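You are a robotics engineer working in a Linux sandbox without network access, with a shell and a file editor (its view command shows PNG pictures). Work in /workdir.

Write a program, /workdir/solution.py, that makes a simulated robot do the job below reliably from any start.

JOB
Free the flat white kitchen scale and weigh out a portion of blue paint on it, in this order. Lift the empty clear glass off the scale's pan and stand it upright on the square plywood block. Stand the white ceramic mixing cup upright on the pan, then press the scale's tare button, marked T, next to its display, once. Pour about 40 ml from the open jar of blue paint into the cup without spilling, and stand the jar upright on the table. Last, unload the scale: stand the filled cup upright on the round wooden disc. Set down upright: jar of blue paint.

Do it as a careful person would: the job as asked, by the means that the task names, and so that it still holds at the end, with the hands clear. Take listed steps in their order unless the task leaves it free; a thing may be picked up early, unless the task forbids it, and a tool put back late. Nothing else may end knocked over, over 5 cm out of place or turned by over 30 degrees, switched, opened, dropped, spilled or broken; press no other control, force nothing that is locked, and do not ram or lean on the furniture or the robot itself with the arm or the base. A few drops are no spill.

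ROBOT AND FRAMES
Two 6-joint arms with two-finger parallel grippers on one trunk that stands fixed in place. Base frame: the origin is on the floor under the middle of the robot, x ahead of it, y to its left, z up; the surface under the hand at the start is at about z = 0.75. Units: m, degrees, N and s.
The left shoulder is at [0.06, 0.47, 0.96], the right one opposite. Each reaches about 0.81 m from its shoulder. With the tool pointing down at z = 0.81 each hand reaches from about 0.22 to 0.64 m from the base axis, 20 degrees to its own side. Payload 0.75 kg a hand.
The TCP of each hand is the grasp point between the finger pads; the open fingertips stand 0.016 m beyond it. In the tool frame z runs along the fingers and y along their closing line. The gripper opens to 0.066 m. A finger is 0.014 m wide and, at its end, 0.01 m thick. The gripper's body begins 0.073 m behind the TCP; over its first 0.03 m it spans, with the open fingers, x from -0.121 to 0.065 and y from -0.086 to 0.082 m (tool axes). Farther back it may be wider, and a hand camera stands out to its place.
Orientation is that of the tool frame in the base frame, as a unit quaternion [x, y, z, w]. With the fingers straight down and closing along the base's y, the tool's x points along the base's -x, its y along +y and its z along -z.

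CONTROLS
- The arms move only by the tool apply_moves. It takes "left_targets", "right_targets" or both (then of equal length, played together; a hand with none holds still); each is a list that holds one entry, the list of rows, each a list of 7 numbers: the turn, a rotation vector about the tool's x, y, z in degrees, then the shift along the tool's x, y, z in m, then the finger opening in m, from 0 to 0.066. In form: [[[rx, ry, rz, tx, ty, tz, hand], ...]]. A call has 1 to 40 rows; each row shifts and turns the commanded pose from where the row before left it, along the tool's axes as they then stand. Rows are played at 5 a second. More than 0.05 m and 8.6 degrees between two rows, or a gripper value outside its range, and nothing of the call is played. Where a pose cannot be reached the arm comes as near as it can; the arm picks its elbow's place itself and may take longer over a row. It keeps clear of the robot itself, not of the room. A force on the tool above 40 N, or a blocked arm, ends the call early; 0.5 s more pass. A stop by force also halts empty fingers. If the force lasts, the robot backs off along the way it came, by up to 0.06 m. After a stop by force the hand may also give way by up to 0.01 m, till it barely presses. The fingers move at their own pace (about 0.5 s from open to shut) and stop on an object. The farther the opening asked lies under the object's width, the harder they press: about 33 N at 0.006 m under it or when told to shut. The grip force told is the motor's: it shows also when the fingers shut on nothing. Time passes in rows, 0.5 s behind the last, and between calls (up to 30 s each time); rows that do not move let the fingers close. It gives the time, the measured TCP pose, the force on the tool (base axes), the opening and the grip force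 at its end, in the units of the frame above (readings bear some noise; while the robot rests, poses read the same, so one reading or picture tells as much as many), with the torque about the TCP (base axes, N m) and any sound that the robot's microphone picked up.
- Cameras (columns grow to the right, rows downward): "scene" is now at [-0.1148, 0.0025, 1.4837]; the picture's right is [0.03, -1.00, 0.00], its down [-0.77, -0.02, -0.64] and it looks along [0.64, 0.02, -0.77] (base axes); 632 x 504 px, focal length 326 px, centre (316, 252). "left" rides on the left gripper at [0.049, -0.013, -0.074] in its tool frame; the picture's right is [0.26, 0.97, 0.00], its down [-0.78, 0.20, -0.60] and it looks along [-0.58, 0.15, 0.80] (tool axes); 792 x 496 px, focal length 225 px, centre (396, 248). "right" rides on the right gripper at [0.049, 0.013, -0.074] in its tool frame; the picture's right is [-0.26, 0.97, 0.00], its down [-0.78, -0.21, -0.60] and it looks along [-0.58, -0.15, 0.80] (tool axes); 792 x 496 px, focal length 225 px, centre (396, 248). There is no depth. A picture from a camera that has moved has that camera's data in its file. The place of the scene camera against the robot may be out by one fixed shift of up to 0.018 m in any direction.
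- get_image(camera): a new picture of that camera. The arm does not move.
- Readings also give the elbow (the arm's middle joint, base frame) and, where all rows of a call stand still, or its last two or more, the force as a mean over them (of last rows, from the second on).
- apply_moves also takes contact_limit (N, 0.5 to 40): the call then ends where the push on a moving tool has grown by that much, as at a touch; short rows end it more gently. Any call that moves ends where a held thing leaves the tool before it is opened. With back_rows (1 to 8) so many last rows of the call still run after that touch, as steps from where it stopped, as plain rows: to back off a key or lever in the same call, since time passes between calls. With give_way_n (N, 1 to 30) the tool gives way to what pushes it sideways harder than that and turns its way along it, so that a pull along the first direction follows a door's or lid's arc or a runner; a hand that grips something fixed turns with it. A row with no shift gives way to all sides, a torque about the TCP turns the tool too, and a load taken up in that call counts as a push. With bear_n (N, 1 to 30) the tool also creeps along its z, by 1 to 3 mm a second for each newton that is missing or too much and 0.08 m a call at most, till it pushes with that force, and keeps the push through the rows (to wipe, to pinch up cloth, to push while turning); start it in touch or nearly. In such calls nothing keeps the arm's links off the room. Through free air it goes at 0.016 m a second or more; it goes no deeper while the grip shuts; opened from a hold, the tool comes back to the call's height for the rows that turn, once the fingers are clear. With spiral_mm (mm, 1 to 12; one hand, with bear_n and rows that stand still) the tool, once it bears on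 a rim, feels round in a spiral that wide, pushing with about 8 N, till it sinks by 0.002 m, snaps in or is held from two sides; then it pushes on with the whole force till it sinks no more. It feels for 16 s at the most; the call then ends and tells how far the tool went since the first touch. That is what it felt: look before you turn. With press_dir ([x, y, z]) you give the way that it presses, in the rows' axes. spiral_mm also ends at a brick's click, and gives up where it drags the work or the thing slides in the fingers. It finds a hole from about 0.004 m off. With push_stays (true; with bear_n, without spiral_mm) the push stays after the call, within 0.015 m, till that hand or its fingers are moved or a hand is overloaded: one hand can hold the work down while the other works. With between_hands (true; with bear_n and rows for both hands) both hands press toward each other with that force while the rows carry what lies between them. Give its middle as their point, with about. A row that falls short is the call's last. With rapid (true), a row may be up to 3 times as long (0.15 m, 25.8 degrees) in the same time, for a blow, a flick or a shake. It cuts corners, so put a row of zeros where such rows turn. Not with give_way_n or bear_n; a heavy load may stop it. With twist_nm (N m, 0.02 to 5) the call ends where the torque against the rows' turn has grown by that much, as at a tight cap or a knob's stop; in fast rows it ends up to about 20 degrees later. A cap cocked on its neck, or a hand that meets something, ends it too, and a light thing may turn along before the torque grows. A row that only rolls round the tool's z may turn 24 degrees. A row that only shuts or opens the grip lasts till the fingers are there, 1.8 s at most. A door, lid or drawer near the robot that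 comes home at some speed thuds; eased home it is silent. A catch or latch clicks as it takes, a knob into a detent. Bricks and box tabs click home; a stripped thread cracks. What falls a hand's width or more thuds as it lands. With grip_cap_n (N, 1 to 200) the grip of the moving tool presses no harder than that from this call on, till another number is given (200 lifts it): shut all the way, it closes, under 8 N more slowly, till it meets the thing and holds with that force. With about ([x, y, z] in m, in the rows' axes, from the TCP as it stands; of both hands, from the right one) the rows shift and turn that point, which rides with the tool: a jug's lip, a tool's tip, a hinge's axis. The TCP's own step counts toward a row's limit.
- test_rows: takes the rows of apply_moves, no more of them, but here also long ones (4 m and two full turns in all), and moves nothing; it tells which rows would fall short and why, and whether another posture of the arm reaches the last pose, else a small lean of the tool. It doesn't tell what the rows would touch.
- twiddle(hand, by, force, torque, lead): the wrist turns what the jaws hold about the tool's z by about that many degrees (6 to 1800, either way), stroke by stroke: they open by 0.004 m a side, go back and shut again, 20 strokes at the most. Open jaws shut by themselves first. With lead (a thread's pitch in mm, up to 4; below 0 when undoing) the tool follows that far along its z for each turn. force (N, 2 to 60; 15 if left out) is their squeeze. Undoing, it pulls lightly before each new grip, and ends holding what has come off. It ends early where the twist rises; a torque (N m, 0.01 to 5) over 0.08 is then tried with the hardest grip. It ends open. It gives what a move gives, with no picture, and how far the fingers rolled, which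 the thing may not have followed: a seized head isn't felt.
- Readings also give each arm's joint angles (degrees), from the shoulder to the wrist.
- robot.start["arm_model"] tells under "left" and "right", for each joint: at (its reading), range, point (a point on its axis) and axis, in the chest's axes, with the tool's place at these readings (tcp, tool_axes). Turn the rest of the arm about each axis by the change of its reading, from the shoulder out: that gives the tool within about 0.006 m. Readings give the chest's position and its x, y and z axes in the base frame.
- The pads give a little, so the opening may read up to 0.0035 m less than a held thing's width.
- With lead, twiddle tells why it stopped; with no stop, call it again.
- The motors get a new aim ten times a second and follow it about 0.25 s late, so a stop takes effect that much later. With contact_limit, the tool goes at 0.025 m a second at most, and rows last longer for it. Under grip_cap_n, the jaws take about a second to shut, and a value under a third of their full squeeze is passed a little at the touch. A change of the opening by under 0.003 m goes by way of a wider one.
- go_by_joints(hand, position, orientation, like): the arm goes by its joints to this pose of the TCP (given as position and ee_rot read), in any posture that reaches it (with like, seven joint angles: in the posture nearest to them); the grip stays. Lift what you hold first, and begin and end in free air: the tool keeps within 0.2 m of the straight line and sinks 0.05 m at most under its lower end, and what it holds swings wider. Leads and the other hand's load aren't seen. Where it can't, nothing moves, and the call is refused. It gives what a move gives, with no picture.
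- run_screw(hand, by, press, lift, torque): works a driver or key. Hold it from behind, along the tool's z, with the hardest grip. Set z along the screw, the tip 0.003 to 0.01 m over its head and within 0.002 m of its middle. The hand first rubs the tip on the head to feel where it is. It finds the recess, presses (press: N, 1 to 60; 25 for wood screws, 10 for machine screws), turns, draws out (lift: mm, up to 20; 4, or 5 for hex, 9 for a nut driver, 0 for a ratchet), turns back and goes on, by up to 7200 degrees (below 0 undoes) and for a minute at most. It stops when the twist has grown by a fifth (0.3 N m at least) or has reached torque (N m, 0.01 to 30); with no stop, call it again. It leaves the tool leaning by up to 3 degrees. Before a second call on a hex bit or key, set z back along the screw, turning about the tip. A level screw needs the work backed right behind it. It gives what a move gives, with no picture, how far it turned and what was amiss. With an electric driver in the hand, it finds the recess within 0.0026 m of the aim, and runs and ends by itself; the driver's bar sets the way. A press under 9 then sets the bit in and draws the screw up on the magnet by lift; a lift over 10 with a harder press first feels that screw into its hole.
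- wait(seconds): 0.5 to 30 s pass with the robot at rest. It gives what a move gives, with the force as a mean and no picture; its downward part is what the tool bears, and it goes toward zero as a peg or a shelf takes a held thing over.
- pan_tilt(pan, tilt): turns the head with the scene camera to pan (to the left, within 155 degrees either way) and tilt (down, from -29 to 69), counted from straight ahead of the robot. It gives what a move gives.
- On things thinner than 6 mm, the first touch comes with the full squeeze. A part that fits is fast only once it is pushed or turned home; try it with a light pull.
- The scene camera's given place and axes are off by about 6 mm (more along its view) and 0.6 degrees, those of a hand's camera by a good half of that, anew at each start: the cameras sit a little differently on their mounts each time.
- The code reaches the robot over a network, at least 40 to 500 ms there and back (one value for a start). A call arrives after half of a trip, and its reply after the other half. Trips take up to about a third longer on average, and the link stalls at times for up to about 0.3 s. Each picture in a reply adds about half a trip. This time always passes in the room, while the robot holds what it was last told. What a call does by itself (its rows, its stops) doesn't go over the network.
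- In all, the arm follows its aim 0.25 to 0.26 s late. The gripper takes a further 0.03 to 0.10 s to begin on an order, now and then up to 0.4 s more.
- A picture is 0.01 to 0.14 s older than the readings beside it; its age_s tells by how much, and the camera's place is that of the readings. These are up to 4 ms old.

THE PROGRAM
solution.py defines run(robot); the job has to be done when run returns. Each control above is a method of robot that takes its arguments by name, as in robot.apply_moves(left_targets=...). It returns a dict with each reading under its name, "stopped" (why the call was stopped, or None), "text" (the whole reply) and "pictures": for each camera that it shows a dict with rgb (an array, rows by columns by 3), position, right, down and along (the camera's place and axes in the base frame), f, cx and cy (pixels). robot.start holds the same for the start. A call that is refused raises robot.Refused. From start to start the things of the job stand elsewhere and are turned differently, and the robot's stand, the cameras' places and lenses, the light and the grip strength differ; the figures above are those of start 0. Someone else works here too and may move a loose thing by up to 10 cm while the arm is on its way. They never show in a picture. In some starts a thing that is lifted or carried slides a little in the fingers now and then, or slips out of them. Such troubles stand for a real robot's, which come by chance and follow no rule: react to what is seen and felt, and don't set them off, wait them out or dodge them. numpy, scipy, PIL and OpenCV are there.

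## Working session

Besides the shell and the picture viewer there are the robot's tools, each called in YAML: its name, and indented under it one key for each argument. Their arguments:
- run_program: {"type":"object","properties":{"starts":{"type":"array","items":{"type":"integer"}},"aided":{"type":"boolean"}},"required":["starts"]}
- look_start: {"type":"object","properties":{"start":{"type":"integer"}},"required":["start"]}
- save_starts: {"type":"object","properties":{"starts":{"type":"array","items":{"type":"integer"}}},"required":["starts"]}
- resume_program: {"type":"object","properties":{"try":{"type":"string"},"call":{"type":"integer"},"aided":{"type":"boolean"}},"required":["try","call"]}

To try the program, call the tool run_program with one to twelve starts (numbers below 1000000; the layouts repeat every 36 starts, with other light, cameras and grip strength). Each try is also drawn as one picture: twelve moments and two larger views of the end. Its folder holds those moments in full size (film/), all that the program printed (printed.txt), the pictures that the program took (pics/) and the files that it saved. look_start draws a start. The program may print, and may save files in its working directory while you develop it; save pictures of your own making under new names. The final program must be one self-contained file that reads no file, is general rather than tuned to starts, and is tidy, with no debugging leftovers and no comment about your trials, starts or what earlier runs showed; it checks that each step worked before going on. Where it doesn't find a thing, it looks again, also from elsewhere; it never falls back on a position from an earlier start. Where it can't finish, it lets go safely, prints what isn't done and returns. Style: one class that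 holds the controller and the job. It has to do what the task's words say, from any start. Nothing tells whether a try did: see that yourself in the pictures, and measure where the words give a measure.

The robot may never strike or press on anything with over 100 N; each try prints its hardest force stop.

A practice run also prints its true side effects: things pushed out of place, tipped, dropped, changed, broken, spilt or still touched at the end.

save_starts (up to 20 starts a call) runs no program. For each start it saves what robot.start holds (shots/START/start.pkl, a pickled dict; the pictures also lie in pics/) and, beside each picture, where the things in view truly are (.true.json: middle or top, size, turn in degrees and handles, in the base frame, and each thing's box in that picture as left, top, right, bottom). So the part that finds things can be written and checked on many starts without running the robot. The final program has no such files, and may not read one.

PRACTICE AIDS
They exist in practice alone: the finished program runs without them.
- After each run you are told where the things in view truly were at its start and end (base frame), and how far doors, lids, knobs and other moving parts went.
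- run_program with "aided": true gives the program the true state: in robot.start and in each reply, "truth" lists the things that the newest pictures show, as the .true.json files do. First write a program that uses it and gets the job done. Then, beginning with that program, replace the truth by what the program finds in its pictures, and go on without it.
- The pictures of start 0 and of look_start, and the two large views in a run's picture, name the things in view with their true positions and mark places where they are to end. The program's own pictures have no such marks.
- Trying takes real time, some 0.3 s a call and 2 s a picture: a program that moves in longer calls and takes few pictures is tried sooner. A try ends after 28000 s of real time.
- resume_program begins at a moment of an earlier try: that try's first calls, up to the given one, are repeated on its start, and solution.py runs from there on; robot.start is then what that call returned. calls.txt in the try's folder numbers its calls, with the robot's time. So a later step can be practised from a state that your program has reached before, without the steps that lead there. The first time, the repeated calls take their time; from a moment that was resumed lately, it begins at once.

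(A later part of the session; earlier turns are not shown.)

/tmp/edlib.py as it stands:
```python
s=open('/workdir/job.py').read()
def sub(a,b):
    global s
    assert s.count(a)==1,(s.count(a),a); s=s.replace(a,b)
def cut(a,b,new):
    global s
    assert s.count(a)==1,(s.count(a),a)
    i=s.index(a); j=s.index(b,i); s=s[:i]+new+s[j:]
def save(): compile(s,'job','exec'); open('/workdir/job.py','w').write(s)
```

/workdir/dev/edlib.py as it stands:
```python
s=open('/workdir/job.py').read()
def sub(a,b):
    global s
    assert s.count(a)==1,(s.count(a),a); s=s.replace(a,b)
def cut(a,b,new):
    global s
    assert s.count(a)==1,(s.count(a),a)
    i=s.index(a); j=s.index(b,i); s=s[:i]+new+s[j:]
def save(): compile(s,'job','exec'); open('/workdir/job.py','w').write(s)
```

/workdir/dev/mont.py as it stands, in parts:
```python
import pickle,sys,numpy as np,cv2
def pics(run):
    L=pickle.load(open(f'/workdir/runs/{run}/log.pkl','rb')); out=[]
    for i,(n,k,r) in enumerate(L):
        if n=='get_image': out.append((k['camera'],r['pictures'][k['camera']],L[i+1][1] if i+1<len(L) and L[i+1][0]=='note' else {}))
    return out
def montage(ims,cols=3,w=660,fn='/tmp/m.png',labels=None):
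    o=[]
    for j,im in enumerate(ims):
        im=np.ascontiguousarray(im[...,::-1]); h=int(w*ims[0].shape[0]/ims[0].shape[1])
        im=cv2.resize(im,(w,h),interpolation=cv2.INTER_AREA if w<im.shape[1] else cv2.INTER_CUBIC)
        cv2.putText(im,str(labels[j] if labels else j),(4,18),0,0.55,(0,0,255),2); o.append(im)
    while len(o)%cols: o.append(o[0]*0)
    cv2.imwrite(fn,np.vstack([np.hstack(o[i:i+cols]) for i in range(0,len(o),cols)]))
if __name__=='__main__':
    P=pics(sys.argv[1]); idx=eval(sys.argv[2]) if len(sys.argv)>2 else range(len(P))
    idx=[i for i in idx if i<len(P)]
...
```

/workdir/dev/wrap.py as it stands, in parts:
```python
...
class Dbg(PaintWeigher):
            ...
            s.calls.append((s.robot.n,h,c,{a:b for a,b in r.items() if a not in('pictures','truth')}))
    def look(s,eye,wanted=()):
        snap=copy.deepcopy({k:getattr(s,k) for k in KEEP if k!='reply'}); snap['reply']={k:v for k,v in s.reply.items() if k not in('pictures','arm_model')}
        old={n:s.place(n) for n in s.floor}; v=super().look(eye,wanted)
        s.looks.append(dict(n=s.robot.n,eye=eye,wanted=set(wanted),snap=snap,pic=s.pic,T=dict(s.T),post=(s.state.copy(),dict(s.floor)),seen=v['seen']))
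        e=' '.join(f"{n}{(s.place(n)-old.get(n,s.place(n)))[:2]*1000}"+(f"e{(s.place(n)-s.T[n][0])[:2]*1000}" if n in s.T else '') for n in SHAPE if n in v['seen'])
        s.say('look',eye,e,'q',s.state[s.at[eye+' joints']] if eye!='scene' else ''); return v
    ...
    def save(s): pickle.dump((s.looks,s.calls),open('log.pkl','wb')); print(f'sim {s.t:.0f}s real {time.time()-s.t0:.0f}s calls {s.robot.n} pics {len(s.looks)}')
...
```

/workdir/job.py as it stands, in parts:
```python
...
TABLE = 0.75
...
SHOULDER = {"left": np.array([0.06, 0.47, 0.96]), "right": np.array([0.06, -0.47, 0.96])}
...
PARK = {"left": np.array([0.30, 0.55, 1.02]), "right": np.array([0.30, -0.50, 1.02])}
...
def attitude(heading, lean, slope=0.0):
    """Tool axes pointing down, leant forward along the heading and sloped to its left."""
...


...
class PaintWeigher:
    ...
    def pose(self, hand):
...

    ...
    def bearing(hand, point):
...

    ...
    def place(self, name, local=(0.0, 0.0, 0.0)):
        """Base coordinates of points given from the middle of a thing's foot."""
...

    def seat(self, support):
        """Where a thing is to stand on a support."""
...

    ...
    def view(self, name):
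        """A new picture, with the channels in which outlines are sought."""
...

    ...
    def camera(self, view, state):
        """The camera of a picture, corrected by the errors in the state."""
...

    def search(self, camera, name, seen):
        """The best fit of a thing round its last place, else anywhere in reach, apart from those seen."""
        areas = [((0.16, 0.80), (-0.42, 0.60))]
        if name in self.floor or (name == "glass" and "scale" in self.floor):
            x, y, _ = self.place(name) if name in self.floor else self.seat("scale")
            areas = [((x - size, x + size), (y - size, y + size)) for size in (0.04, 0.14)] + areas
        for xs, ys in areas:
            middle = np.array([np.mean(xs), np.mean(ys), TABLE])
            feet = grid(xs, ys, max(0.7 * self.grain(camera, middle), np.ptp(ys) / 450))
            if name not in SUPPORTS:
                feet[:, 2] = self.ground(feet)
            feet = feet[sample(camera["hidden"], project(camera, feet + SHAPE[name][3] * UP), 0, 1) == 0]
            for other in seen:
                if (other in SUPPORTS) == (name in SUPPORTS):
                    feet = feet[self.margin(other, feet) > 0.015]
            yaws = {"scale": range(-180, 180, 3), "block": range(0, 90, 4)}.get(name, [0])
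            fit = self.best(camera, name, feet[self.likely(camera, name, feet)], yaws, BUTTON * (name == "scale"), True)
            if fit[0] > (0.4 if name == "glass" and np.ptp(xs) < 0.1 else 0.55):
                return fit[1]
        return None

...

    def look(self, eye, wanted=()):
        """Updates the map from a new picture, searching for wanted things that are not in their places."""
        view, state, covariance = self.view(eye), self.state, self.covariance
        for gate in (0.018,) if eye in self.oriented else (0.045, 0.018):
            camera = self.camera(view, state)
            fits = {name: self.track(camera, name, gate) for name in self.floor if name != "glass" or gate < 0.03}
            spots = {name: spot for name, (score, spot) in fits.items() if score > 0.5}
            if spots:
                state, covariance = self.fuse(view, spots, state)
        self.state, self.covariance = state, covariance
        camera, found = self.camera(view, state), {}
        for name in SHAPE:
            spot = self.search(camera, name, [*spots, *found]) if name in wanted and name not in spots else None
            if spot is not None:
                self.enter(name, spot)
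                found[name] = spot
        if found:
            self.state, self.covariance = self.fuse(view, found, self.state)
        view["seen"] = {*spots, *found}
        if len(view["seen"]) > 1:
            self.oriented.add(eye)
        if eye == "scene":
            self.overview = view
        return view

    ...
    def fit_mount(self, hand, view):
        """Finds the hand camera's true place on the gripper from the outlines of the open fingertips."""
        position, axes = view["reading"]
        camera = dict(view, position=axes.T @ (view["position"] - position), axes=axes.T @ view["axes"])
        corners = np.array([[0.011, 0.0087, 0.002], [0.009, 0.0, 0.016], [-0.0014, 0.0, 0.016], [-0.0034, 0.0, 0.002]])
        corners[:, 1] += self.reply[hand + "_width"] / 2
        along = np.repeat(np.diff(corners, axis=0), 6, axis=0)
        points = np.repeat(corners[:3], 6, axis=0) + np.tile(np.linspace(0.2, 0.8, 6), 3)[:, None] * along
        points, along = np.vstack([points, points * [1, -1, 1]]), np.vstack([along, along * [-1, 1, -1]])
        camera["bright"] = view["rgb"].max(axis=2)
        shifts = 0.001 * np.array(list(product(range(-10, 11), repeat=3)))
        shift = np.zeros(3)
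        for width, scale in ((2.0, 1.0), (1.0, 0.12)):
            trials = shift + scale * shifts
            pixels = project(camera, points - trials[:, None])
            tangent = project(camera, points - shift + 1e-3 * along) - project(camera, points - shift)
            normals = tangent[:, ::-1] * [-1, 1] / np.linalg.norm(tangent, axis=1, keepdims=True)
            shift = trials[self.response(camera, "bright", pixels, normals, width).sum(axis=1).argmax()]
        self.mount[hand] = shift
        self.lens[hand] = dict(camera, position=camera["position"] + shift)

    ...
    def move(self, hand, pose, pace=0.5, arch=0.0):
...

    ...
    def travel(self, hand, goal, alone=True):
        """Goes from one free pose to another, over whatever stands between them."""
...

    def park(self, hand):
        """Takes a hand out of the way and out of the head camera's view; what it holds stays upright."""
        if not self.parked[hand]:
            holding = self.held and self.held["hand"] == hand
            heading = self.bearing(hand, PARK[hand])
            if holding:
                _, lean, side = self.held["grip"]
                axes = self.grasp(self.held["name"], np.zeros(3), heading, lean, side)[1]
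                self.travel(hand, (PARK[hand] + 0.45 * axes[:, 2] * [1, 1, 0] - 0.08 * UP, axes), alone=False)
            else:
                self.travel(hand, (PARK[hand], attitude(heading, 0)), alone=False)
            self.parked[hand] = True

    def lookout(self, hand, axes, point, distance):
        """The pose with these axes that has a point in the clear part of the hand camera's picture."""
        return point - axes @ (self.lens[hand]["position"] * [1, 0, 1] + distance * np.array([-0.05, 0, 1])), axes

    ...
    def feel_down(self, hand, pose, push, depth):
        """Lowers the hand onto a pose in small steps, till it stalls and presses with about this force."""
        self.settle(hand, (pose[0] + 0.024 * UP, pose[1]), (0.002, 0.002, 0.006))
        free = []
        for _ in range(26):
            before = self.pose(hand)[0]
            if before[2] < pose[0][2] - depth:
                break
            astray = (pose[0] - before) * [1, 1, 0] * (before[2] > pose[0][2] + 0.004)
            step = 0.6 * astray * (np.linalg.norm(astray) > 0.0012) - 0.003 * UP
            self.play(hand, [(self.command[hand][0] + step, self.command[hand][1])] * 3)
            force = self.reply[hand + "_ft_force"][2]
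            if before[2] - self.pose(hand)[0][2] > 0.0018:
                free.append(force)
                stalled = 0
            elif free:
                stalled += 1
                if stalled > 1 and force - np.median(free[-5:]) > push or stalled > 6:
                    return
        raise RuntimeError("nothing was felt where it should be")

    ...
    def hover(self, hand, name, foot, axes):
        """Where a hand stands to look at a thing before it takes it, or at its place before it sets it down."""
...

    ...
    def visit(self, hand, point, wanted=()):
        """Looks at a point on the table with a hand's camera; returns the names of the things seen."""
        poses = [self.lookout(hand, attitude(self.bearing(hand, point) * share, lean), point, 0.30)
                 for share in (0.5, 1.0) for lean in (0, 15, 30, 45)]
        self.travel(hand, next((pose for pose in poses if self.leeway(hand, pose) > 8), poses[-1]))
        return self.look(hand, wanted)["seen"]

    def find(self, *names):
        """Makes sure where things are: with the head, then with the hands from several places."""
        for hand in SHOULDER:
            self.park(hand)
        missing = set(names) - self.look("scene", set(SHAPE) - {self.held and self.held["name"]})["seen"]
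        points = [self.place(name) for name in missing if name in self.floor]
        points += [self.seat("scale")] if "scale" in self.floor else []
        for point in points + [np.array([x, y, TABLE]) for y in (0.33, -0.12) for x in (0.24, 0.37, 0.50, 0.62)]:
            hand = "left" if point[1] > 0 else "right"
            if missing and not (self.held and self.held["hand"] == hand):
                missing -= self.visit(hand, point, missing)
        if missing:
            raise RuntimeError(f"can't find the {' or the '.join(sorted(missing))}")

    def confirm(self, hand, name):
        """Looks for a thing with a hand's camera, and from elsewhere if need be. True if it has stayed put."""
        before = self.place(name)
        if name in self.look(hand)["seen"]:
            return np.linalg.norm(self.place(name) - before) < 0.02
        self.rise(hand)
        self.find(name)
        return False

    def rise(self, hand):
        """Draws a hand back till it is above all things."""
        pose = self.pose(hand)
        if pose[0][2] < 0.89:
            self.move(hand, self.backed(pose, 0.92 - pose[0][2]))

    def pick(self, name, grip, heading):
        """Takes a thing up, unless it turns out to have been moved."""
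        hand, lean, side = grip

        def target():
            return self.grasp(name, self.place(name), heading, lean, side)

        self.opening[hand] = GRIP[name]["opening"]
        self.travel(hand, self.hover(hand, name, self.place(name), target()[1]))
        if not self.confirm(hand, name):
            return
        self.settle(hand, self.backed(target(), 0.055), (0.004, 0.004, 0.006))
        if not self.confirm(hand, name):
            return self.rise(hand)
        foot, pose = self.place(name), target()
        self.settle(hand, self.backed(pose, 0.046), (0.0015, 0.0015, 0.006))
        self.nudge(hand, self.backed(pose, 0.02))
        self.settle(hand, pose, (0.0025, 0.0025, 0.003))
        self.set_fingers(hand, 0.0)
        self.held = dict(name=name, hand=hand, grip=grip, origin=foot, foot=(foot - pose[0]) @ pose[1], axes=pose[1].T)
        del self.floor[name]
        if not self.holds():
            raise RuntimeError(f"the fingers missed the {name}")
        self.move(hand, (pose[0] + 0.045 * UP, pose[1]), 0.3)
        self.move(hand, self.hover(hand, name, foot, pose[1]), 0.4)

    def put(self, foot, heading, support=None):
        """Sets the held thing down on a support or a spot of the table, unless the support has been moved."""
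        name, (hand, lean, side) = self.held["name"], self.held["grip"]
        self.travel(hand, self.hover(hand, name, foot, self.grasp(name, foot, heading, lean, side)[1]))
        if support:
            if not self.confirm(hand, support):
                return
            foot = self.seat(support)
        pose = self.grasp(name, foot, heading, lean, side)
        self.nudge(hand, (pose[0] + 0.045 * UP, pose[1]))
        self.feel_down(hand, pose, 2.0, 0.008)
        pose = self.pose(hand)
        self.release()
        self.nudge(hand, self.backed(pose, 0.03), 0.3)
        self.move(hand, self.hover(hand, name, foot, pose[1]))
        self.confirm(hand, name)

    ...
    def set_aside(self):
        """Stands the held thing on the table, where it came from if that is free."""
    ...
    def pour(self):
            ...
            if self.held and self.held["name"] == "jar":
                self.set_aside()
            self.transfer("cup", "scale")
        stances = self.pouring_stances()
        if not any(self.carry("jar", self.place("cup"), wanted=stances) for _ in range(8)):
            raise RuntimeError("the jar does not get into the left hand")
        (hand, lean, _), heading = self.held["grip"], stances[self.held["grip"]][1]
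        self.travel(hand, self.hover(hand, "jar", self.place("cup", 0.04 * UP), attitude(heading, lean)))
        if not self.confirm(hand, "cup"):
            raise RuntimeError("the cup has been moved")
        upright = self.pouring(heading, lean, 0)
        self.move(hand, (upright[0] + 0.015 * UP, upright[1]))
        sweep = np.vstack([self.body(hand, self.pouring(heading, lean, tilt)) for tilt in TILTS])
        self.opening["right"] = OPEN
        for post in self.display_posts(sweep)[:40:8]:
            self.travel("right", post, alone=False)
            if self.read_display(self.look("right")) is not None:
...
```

```bash
cd /workdir; head -90 runs/010_start21/mylog.txt | cut -c1-210; tail -12 runs/010_start21/mylog.txt | cut -c1-200; ls runs/010_start21
```

```text
  3     3  find scale block disc jar glass cup
  3     3   park left
  4     6      mv l 14 [ 302.2  550.1 1015.9] lag [ 2.2  0.1 -4.1] F [13.2  4.7  5.1] w 65.7   
  4     6   park right
  5    11      mv r 21 [ 300.6 -498.4 1016.7] lag [ 0.6  1.6 -3.3] F [14.3 -0.3  5.3] w 66.1   
  6    11   look scene scale[0. 0.]e[3.5 8.5] block[0. 0.]e[1.5 5.2] disc[0. 0.]e[ 7.6 18. ] jar[0. 0.]e[3.1 7.5] glass[0. 0.]e[ 3.5 10.9] cup[0. 0.]e[ 2.3 17.1] q 
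  6    11  visit right [395.7  37.9 759.2]
  6    11   park left
  7    35     mv r 27 [373.4  23.8 987.9] lag [ 0.2 -2.   3.5] F [-13.8 -25.5  -7.7] w 66.1   
  8    35   look right scale[ -7.9 -10. ]e[-4.3 -1.4] jar[-7. -9.]e[-3.8 -1.5] glass[ -7.  -10.8]e[-3.6  0.1] cup[ -4.6 -18.5]e[-2.3 -1.4] q [-0.1 -0.4 -0.3  1.6  0.8  0.8]
  8    35  visit left [395.7 148.6 750. ]
  8    35   park right
  9    43      mv r 28 [ 303.3 -504.9 1013.8] lag [ 2.2  0.7 -2.7] F [13.6 -0.7  5. ] w 66.1   
 10    48     mv l 22 [430.2 137.2 975.9] lag [0.9 2.1 1.6] F [-16.7  15.4  -4.8] w 65.7   
 11    48   look left scale[-0.4  2. ]e[-4.7  0.6] block[0.3 1. ]e[-4.8 -2.5] disc[-3.7  0.4]e[-3.2  5.7] jar[-0.7  0.9]e[-4.6 -0.6] glass[-1.4  1.7]e[-4.9  1.7] q [-0.7 -0.2 -0.1  2.5  2.4  5.7]
 11    48  pick glass ('left', 30, 1) -89.86473156038451
 11    48   park right
 12    54     mv l 14 [406.4 193.2 923.2] lag [ 1.4 -0.8 -9.5] F [16.2 -9.4 -2.6] w 65.7   
 13    54   look left scale[-1.7  0.4]e[-6.4  1. ] block[-1.2 -0.1]e[-6.  -2.6] jar[-1.2  0.2]e[-5.7 -0.4] glass[-1.7  0.3]e[-6.6  2.1] q [-0.7 -0.1 -0.1  2.4  2.6  5.7]
 14    56     mv l 7 [406.5 185.4 874.2] lag [3.6 0.  5.3] F [ 3.4 -0.5  5.9] w 65.7   
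 15    58     mv l 3 [401.6 185.8 857.8] lag [0.9 1.2 4. ] F [-5.5  4.8  3.5] w 65.7   
 16    58   look left scale[-0.4  0.3]e[-6.8  1.4] block[-0.3 -0.1]e[-6.3 -2.7] jar[ 0.1 -0.1]e[-5.6 -0.5] glass[0.2 0.3]e[-6.4  2.4] q [-0.6 -0.  -0.2  2.3  2.6  5.8]
 17    59     mv l 2 [402.4 183.7 849.5] lag [-1.   2.   2.2] F [-10.9   7.4   3.5] w 65.7   
 18    60     mv l 2 [404.2 182.4 850.6] lag [-1.1  1.5  1.5] F [-10.2   6.2   2.9] w 65.7   
 19    62     mv l 4 [406.2 177.9 826.8] lag [0.5 2.4 2.6] F [-9.6  6.1  6.1] w 65.7   
 20    64     mv l 3 [404.2 172.1 806.7] lag [-0.1  2.   3.3] F [-11.1   7.3   5.2] w 65.7   
 21    65     mv l 2 [404.8 171.2 806.5] lag [0.5 1.1 3.1] F [-11.4   7.8   3.7] w 47.7   
 22    68     mv l 7 [399.7 173.5 835.5] lag [ -4.7   2.8 -16.2] F [ -1.7  -1.7 -10.6] w 47.7 glass off [ 6.3 -1.6 -1.3] tilt 2  
 23    70     mv l 9 [400.6 195.4 919.9] lag [ -2.8   0.6 -15. ] F [ -1.5  -1.1 -11.2] w 47.7 glass off [ 6.4 -1.7 -0.9] tilt 2  
 23    70  put [ 276.7 -127.7  768. ] -94.06811467035554 block
 23    70   park right
 24    76     mv l 23 [ 286.7 -104.1  933.9] lag [ 2.6  3.4 -2.1] F [-9.8 22.1 -2.3] w 47.7 glass off [ 5.8 -0.4 -2.8] tilt 1  
 25    76   look left block[0.7 0.7]e[-5.6 -2. ] q [-0.6  0.2 -0.4  2.3  2.6  5.9]
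 26    79     mv l 9 [ 285.1 -130.3  853.5] lag [ 3.5  4.7 -3.6] F [-10.1  22.    1.8] w 47.7 glass off [ 5.5  0.5 -0.8] tilt 1  
 26    79   feel_down left 2.0 0.008
 27    80      mv l 3 [ 285.9 -135.1  840. ] lag [4.8 1.1 2.7] F [ 3.6 -4.7  4.9] w 47.7 glass off [ 5.1  0.6 -1.3] tilt 1  
 28    81      mv l 2 [ 284.  -132.6  833.1] lag [4.2 0.1 2.2] F [ 3.5 -4.7  4.5] w 47.7 glass off [ 5.   1.  -0.5] tilt 0  
 29    82      mv l 3 [ 283.  -131.9  830.1] lag [3.2 0.8 2.2] F [ 3.  -5.2  4.7] w 47.7 glass off [ 5.2  0.4 -0.5] tilt 0  
 30    84      mv l 3 [ 282.7 -131.4  825.8] lag [1.9 1.1 0.9] F [-1.7  1.6  4.4] w 47.7 glass off [ 5.6  0.8 -1.3] tilt 0  
 31    85      mv l 3 [ 282.5 -130.6  820.9] lag [ 0.6  2.  -1. ] F [-6.1 11.5  2.8] w 47.7 glass off [ 5.8 -0.  -1.4] tilt 0  
 32    86      mv l 3 [ 282.9 -130.3  815.6] lag [-0.4  2.9 -3.3] F [-11.2  21.5   3.3] w 47.7 glass off [ 5.5  0.6 -1.2] tilt 1  
 33    88      mv l 3 [ 283.4 -130.9  812.6] lag [-1.   3.1 -3.3] F [-8.  15.4  4. ] w 47.7 glass off [ 6.   0.2 -1.2] tilt 1  
 34    89      mv l 3 [ 284.1 -131.4  810.6] lag [-0.3  2.6 -2.3] F [-9.1 18.6  3.5] w 47.7 glass off [ 5.4  0.8 -1.2] tilt 1  
 35    90      mv l 3 [ 284.5 -132.4  810.7] lag [0.1 1.6 0.8] F [-10.2  20.2   6.7] w 47.7 glass off [ 5.   0.9 -1.3] tilt 0  
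 36    92      mv l 3 [ 285.3 -133.5  810.2] lag [0.9 0.5 3.3] F [-5.8  9.9  6.2] w 47.7 glass off [ 5.4  0.1 -0.7] tilt 0  
 36    92   release
 37    93      mv l 2 [ 285.1 -132.2  805.9] lag [ 0.7  1.8 -1. ] F [-10.1  22.2   3.8] w 65.9   
 38    95     mv l 6 [ 283.8 -125.   814.4] lag [ -1.1   2.6 -25.8] F [  9.2 -22.1  -8.2] w 65.9   
 39    97     mv l 9 [ 283.8 -103.5  909.2] lag [ -1.5   1.7 -27.5] F [ 0.5 -5.6 -7.3] w 65.9   
 40    97   look left block[-0.   0.3]e[-6.6 -0.8] glass[-0.4  0.7]e[-5.8  0.4] q [-0.6  0.3 -0.4  2.3  2.6  5.9]
 40    97  pick cup ('left', 0, 1) -21.73405358756032
 40    97   park right
 41   103     mv l 22 [399.6 353.9 903.3] lag [ 2.1 -2.1 -6.2] F [15.  -4.3 -4.3] w 35.6   
 42   103   look left scale[ 1.7 -0. ]e[-4.4  1.3] disc[ 1.  -0.6]e[-3.4  5.1] jar[ 1.4 -0.2]e[-3.6 -0.5] cup[1.7 2.3]e[-3.6  2.8] q [-0.5  0.3 -0.6  2.3  2.6  5.9]
 43   106     mv l 8 [365.8 391.1 853.2] lag [ 0.6 -2.1 -3.4] F [14.1 -2.8 -3.1] w 35.6   
 44   106   look left cup[-0.2  0.6]e[-3.8  3.5] q [-0.5  0.3 -0.6  2.3  2.7  5.9]
 45   109     mv l 3 [370.5 391.3 851.4] lag [ 4.3 -2.6  6.8] F [ 2.  -0.7  8.2] w 35.6   
 46   110     mv l 2 [367.8 392.7 841.8] lag [ 5.3 -1.7  7.3] F [ 1.7 -0.4  7.2] w 35.6   
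 47   111     mv l 4 [366.7 391.8 814. ] lag [ 5.9 -0.6  5.9] F [3.5 1.  5.6] w 35.6   
 48   112     mv l 3 [365.1 388.7 796.2] lag [ 5.4 -1.7  6.5] F [3.6 0.6 5.4] w 35.6   
 49   114     mv l 2 [365.  388.2 796.2] lag [ 5.3 -2.2  6.5] F [ 1.8  2.  10.3] w 4.2   
 50   116     mv l 8 [360.2 387.6 831.8] lag [-5.2 -0.8 -8.7] F [ -2.4  -1.1 -13. ] w 3.1 cup off [ 5.8 -0.6 -2.3] tilt 3  
 51   118     mv l 9 [394.2 359.8 896.6] lag [ -3.7   2.  -10.9] F [ -0.6   0.8 -10.3] w 3.0 cup off [ 6.1 -0.6 -2.6] tilt 3  
 51   118  put [395.2 169.6 768. ] -41.867479145394896 scale
 51   118   park right
 52   122     mv l 15 [445.5 152.9 928.2] lag [2.3 3.2 1.8] F [-17.   13.1  -3.9] w 3.0 cup off [ 5.5 -0.4 -2.8] tilt 4  
 53   122   look left block[ 0.2 -0.4]e[-5.1 -1. ] glass[-0.1  0.1]e[-4.5  0.7] q [-0.5  0.3 -0.6  2.3  2.7  5.9]
 53   122   find scale
 53   122    park left
 54   129       mv l 27 [331.6 478.2 937.4] lag [ 1.9 -2.3 -2.9] F [14.7  1.7 -1.7] w 3.1 cup off [ 4.6 -1.2 -2. ] tilt 3  
 54   129    park right
 55   129    look scene scale[ 0.2 -0.2]e[-4.4  1.3] block[ 0.  -0.7]e[-5.1 -1.7] disc[0.6 0.1]e[-3.   5.4] jar[0.3 0.3]e[-3.5 -0. ] glass[-0.5 -1.3]e[-5.1 -0.6] q 
 55   129  put [395.5 169.3 768. ] -41.86810816059119 scale
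 55   129   park right
 56   136     mv l 27 [443.1 152.9 927.3] lag [-0.2  3.2  0.4] F [-14.9  11.7  -1.9] w 3.3 cup off [ 5.6 -0.  -2.7] tilt 4  
 57   136   look left block[ 0.2 -0.2]e[-4.9 -1.9] glass[0.2 0. ]e[-4.9 -0.6] q [-0.5  0.4 -0.7  2.3  2.6  6. ]
 57   136   find scale
 57   136    park left
 58   143       mv l 27 [331.3 478.9 938.3] lag [ 2.  -1.5 -2.3] F [14.6  1.3 -0.7] w 3.2 cup off [ 4.5 -2.1 -1.9] tilt 3  
 58   143    park right
 59   143    look scene scale[ 0.1 -0.1]e[-4.1  1.1] block[ 0.1 -0.1]e[-4.8 -2. ] disc[0.2 0.3]e[-2.6  5.6] jar[0.1 0.2]e[-3.2  0.1] glass[-0.1 -0.2]e[-5.  -0.8] q 
 59   143  put [395.8 169.1 768. ] -41.8617795828455 scale
 59   143   park right
 60   150     mv l 27 [443.3 153.  928. ] lag [-0.   3.4  1. ] F [-17.6  13.5  -4.4] w 3.2 cup off [ 5.2 -0.1 -2.2] tilt 3  
 61   150   look left block[ 0.1 -0.2]e[-4.8 -2.1] glass[ 0.3 -0.1]e[-4.7 -0.9] q [-0.5  0.4 -0.7  2.3  2.6  6. ]
 61   150   find scale
 61   150    park left
 62   157       mv l 27 [331.2 478.8 937.3] lag [ 1.9 -1.5 -3.1] F [14.2  1.2 -3.1] w 3.2 cup off [ 4.3 -1.1 -2.9] tilt 3  
 62   157    park right
 63   157    look scene scale[ 0.1 -0.1]e[-3.8  0.9] block[ 0.1 -0.1]e[-4.6 -2.2] disc[0.2 0.3]e[-2.2  5.7] jar[0.1 0.1]e[-2.9  0. ] glass[-0.1 -0.1]e[-4.8 -1. ] q 
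220   682       mv l 3 [363.8 389.7 800.7] lag [ 0.6 -1.9  6.3] F [ 3.8 -1.1  5.9] w 3.3 cup off [ 4.8 -0.1 -3.1] tilt 3  
221   683       mv l 3 [364.2 389.7 798.5] lag [ 1.  -1.9  7.1] F [ 0.7 -0.2  9.3] w 3.3 cup off [ 4.4  0.  -2.9] tilt 3  
222   684       mv l 3 [364.8 389.8 797.7] lag [ 1.6 -1.8  9.3] F [-1.7  1.1 15.6] w 3.4 cup off [ 3.8 -0.9 -2.1] tilt 2  
223   686       mv l 3 [365.7 390.  796.4] lag [ 2.5 -1.6 11. ] F [-0.3  3.3 19.4] w 4.1 cup off [ 3.8 -1.  -0.7] tilt 1  
223   686    release
224   687       mv l 2 [364.1 389.9 791.4] lag [ 0.9 -1.7  6. ] F [ 2.  -0.8  7.2] w 35.8   
225   689      mv l 6 [357.  392.  814.2] lag [-8.4 -1.1 -6. ] F [  0.   -0.3 -10.9] w 35.8   
226   692      mv l 9 [388.1 360.9 899.7] lag [-7.2  1.2 -7.7] F [ -0.1   0.7 -10.5] w 35.8   
227   692    look left disc[ 0.2 -0.1]e[-0.7  5.6] jar[-0.1 -1.2]e[-2.5 -1.2] cup[2.9 3.9]e[-0.6  3.5] q [-0.6  0.3 -0.8  2.6  2.7  6. ]
227   692  park left
228   695     mv l 10 [ 307.3  543.6 1015.3] lag [-0.1 -1.6 -1.7] F [14.1  2.7  3. ] w 35.8   
228   695  park right
calls.txt
film
film.png
log.pkl
mylog.txt
pics
printed.txt
solution.py
```

```bash
cd /workdir; cat runs/010_start21/printed.txt | tail -5 | cut -c1-300; ls -la runs/010_start21/log.pkl; tail -3 runs/010_start21/calls.txt | cut -c1-200; ls runs/010_start21/pics | head -20 | tr '\n' ' '; python3 - <<'E'
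import sys; sys.path.insert(0,'/workdir/dev')
from mont import *
import glob
fs=[f'/workdir/runs/010_start21/pics/{n}.png' for n in ('006_scene','016_left','025_left','044_left','053_left','055_scene')]
montage([cv2.resize(cv2.imread(f)[...,::-1],(792,496)) for f in fs],2,792)
E
```

```text
Trouble (stand the cup on the pan): the cup does not get onto the scale
Trouble (stand the cup on the pan): the cup does not get onto the scale
Trouble (stand the cup on the pan): the cup does not get onto the scale
Trouble (stand the cup on the pan): the cup does not get onto the scale
Not done: stand the cup on the pan; tare the scale; pour the paint; stand the jar on the table; stand the cup on the disc; check the result
-rw-r--r-- 1 agent agent 512344461 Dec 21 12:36 runs/010_start21/log.pkl
226 691.5 s apply_moves
227 691.8 s get_image
228 695.0 s apply_moves
000_left.json 000_left.png 000_right.json 000_right.png 000_scene.json 000_scene.png 001_left.json 001_left.png 002_right.json 002_right.png 007_scene.json 007_scene.png 010_right.json 010_right.png 015_left.json 015_left.png 018_left.json 018_left.png 021_left.json 021_left.png [ WARN:0@0.022] global loadsave.cpp:275 findDecoder imread_('/workdir/runs/010_start21/pics/006_scene.png'): can't open/read file: check file path/integrity
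Traceback (most recent call last):
  File "<stdin>", line 5, in <module>
TypeError: 'NoneType' object is not subscriptable
```

View /tmp/m.png

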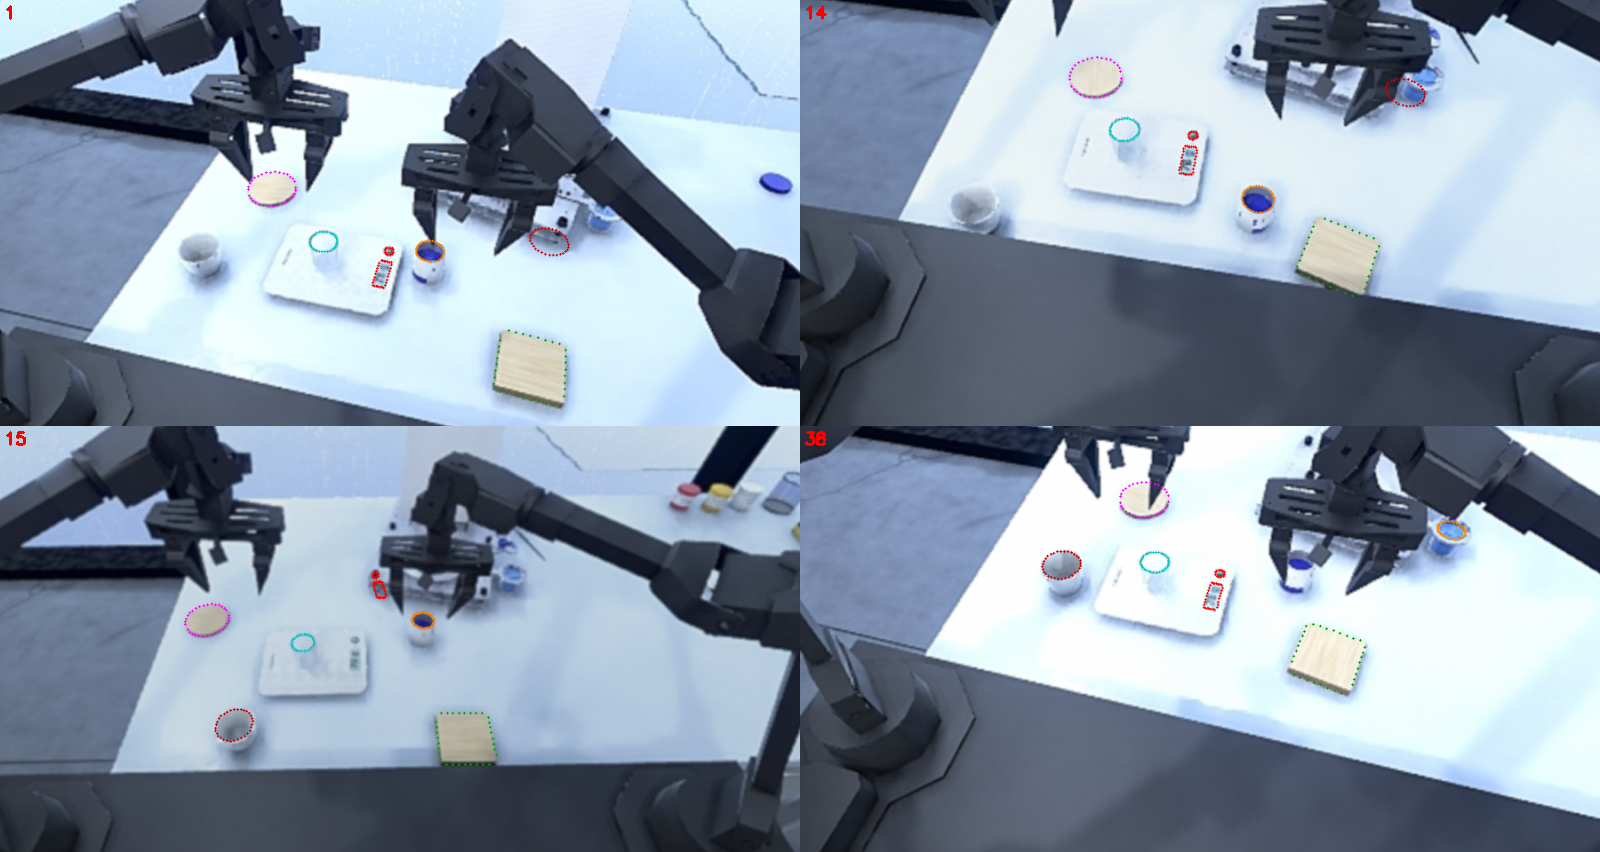

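```bash
cd /workdir; rm runs/010_start21/log.pkl; cat > dev/pm.py <<'E'
import sys,glob; sys.path.insert(0,'/workdir/dev')
from mont import *
run=glob.glob(f'/workdir/runs/{sys.argv[1]}*')[0]
fs=sorted(glob.glob(run+'/pics/*.png'))[3:]; idx=eval(sys.argv[2])
montage([cv2.resize(cv2.imread(fs[i])[...,::-1],(792,496)) for i in idx],int(sys.argv[3]),int(sys.argv[4]),labels=[f'{i} '+fs[i].split('/')[-1][:-4] for i in idx])
E
python3 dev/pm.py 010 "[2,6,7,10,11,12]" 2 760
```

```text
(no output)
```

View /tmp/m.png

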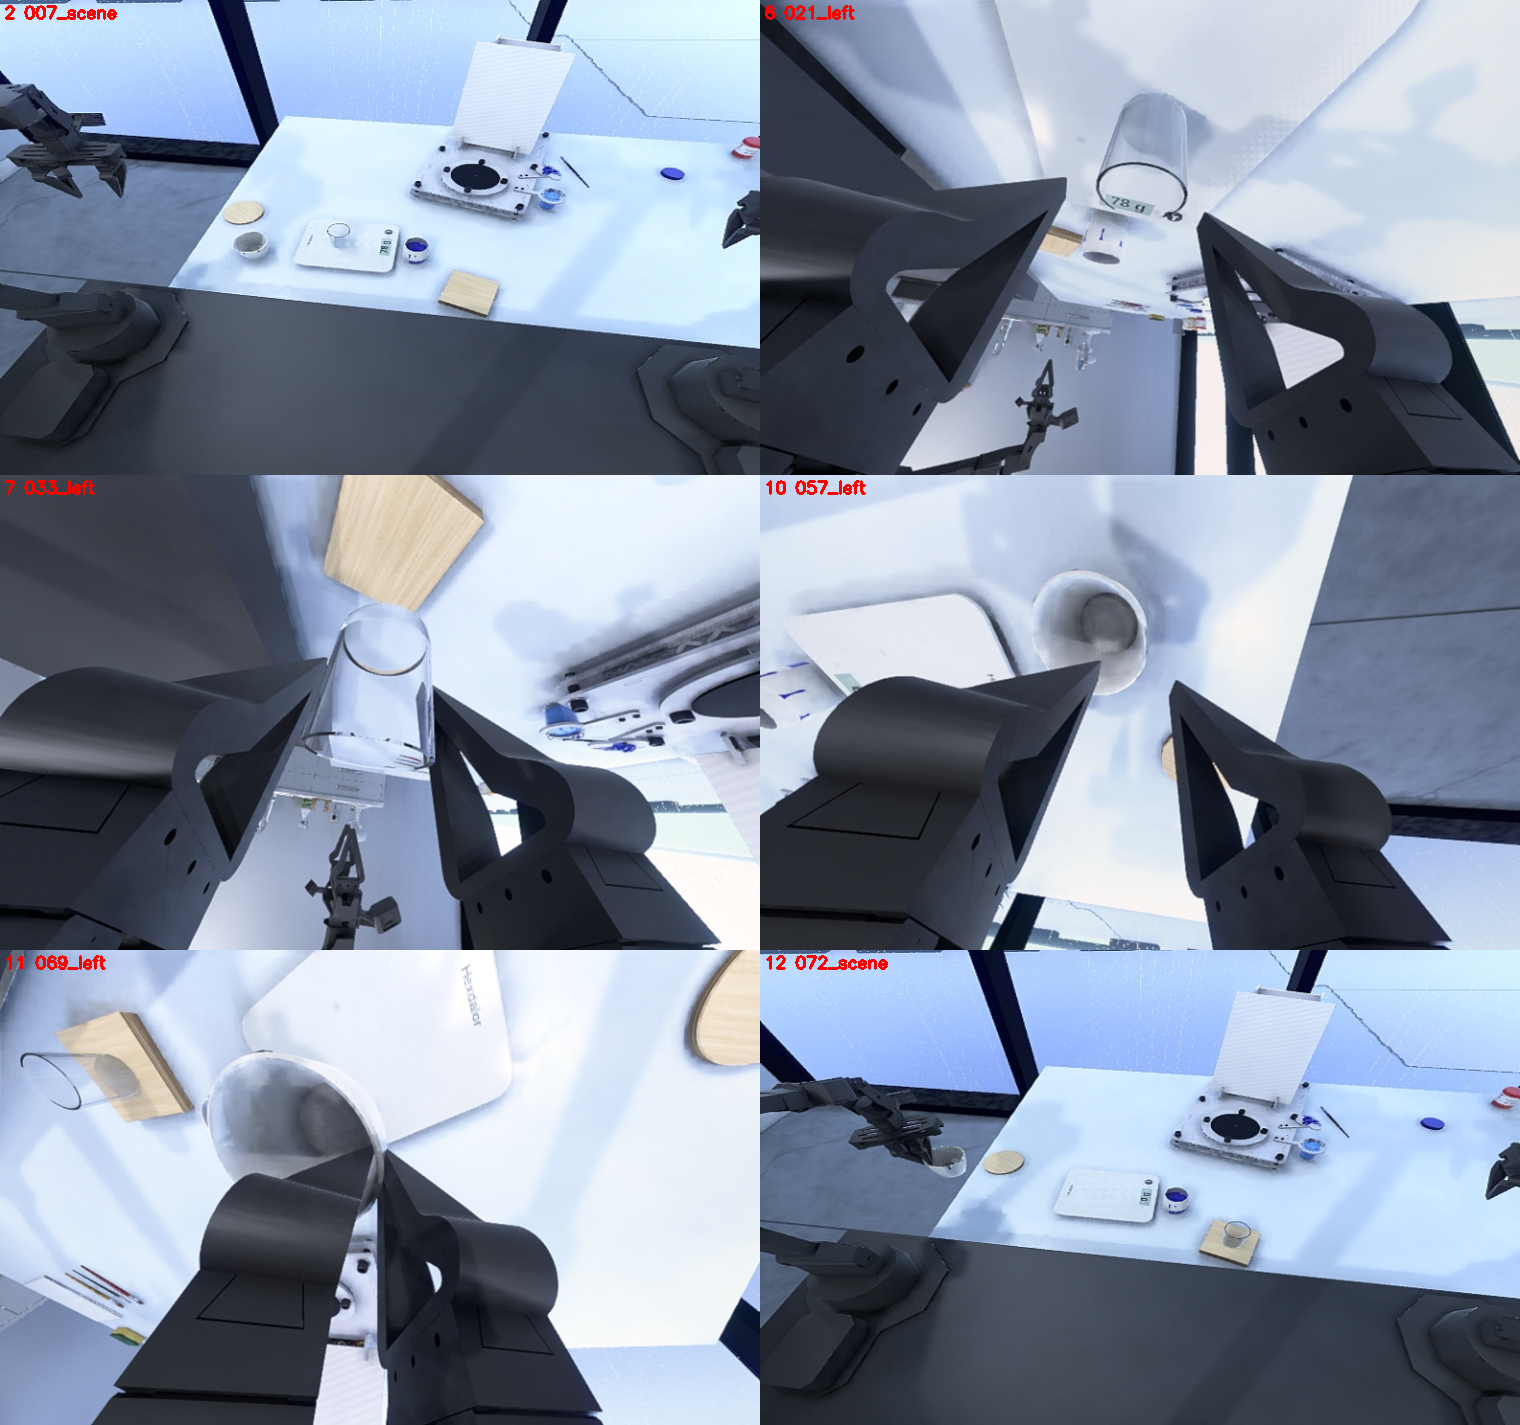

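```bash
cd /workdir; cat > /tmp/e.py <<'E'
exec(open('/workdir/dev/edlib.py').read())
sub('''dict(camera, position=camera["position"] + shift)''','''dict(position=camera["position"] + shift, axes=camera["axes"], f=view["f"], centre=view["centre"])''')
sub("def search(self, camera, name, seen):","def search(self, camera, name, seen, anywhere):")
sub("for size in (0.04, 0.14)] + areas","for size in (0.04, 0.14)] + areas * anywhere")
sub("def look(self, eye, wanted=()):","def look(self, eye, wanted=(), anywhere=False):")
sub("""            spot = self.search(camera, name, [*spots, *found]) if name in wanted and name not in spots else None
""","""            lost = name in wanted and name not in spots
            spot = self.search(camera, name, [*spots, *found], anywhere) if lost else None
""")
cut("    def park(","    def lookout(",'''    def park(self, hand):
        """Takes a hand out of the way and out of the head camera's view, or with a load back to where it took it."""
        if not self.parked[hand]:
            empty = PARK[hand], attitude(self.bearing(hand, PARK[hand]), 0)
            self.travel(hand, self.held["hover"] if self.held and self.held["hand"] == hand else empty, alone=False)
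            self.parked[hand] = True

''')
sub('return self.look(hand, wanted)["seen"]','return self.look(hand, wanted, anywhere=True)["seen"]')
cut("    def find(","    def rise(",'''    def find(self, *names):
        """Makes sure where things are: with the head, then with the hands from several places."""
        for hand in SHOULDER:
            self.park(hand)
        missing = set(names) - self.look("scene", names, anywhere=True)["seen"]
        if missing and self.held:
            self.set_aside()
            return self.find(*names)
        points = [self.place(name) for name in missing if name in self.floor]
        points += [self.seat("scale")] if "scale" in self.floor else []
        for point in points + [np.array([x, y, TABLE]) for y in (0.33, -0.12) for x in (0.24, 0.37, 0.50, 0.62)]:
            if missing:
                missing -= self.visit("left" if point[1] > 0 else "right", point, missing)
        if missing:
            raise RuntimeError(f"can't find the {' or the '.join(sorted(missing))}")

    def confirm(self, hand, name, exactly=True):
        """Looks for a thing with a hand's camera, then from elsewhere. True if it is seen to have stayed put.

        The head's view is not exact enough to grasp or press by, but will do for setting down.
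        """
        before = self.place(name)
        for eye in (hand, "scene"):
            if name in self.look(eye, [name])["seen"]:
                return np.linalg.norm(self.place(name) - before) < 0.02 and (eye == hand or not exactly)
        self.rise(hand)
        self.find(name)
        return False

''')
sub('''        self.held = dict(name=name, hand=hand, grip=grip, origin=foot, foot=(foot - pose[0]) @ pose[1], axes=pose[1].T)
''','''        self.held = dict(name=name, hand=hand, grip=grip, foot=(foot - pose[0]) @ pose[1], axes=pose[1].T,
                         origin=foot, hover=self.hover(hand, name, foot, pose[1]))
''')
sub("self.move(hand, self.hover(hand, name, foot, pose[1]), 0.4)",'self.move(hand, self.held["hover"], 0.4)')
sub("if not self.confirm(hand, support):","if not self.confirm(hand, support, exactly=False):")
sub('''if not self.confirm(hand, "cup"):''','''if not self.confirm(hand, "cup", exactly=False):''')
sub("if stalled > 1 and force - np.median(free[-5:]) > push or stalled > 6:","if force - np.median(free[-5:]) > push + 3 * (stalled == 1) or stalled > 6:")
sub('''            self.rise(hand)
        self.find()
''','''            self.rise(hand)
        self.find(*self.floor)
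''')
save()
E
python3 /tmp/e.py; sed -i 's/def look(s,eye,wanted=()):/def look(s,eye,wanted=(),anywhere=False):/; s/super().look(eye,wanted)/super().look(eye,wanted,anywhere)/; s/wanted=set(wanted),snap/wanted=set(wanted),anywhere=anywhere,snap/' dev/wrap.py
```

```text
(no output)
```

run_program:
  starts: [21]
  aided: true

```text
start 21: the program ran to its end; ended at 354 s after 192 calls; force stops 0; side effects: none; picture: runs/011_start21/film.png
truly, at the start (base frame, m): spare rinse glass middle [0.4, 0.168, 0.797], turned -90.0 degrees; plywood block middle [0.283, -0.125, 0.759], turned 73.0 degrees; mixing cup middle [0.35, 0.356, 0.776], turned 6.0 degrees; kitchen scale pan top [0.4, 0.168, 0.768], turned 0.0 degrees; kitchen scale tare button middle [0.455, 0.064, 0.769], slid to -0.0 (shut 0.0, open 0.002); jar of blue paint middle [0.385, -0.004, 0.781], turned -1.0 degrees; white table top [0.619, -0.412, 0.75], turned -90.0 degrees; wooden disc middle [0.495, 0.438, 0.754], turned 58.0 degrees; kitchen scale middle [0.4, 0.15, 0.759], turned 0.0 degrees; black turntable middle [0.686, -0.132, 0.813], turned to -0.0 degrees (shut 0.0, open 360.0); rinse glass middle [0.635, -0.324, 0.779], turned -105.0 degrees
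truly, at the end (base frame, m): spare rinse glass middle [0.283, -0.131, 0.797], turned -95.0 degrees; plywood block middle [0.283, -0.125, 0.759], turned 73.0 degrees; mixing cup middle [0.5, 0.436, 0.785], turned 29.0 degrees; kitchen scale pan top [0.4, 0.168, 0.768], turned 0.0 degrees; jar of blue paint middle [0.371, -0.042, 0.781], turned 9.0 degrees; white table top [0.619, -0.412, 0.75], turned -90.0 degrees; wooden disc middle [0.496, 0.438, 0.754], turned 57.0 degrees
truly, parts that move: kitchen scale tare button slides from 0 (shut) to 2 (open) mm: -0 at the start, -0 to 2 on the way, -0 at the end; black turntable turns from 0 (shut) to 360 (open) degrees: -0 at the start, -0 to -0 on the way, -0 at the end
Done, with 44 g of paint in the cup.
sim 354s real 676s calls 192 pics 42
```

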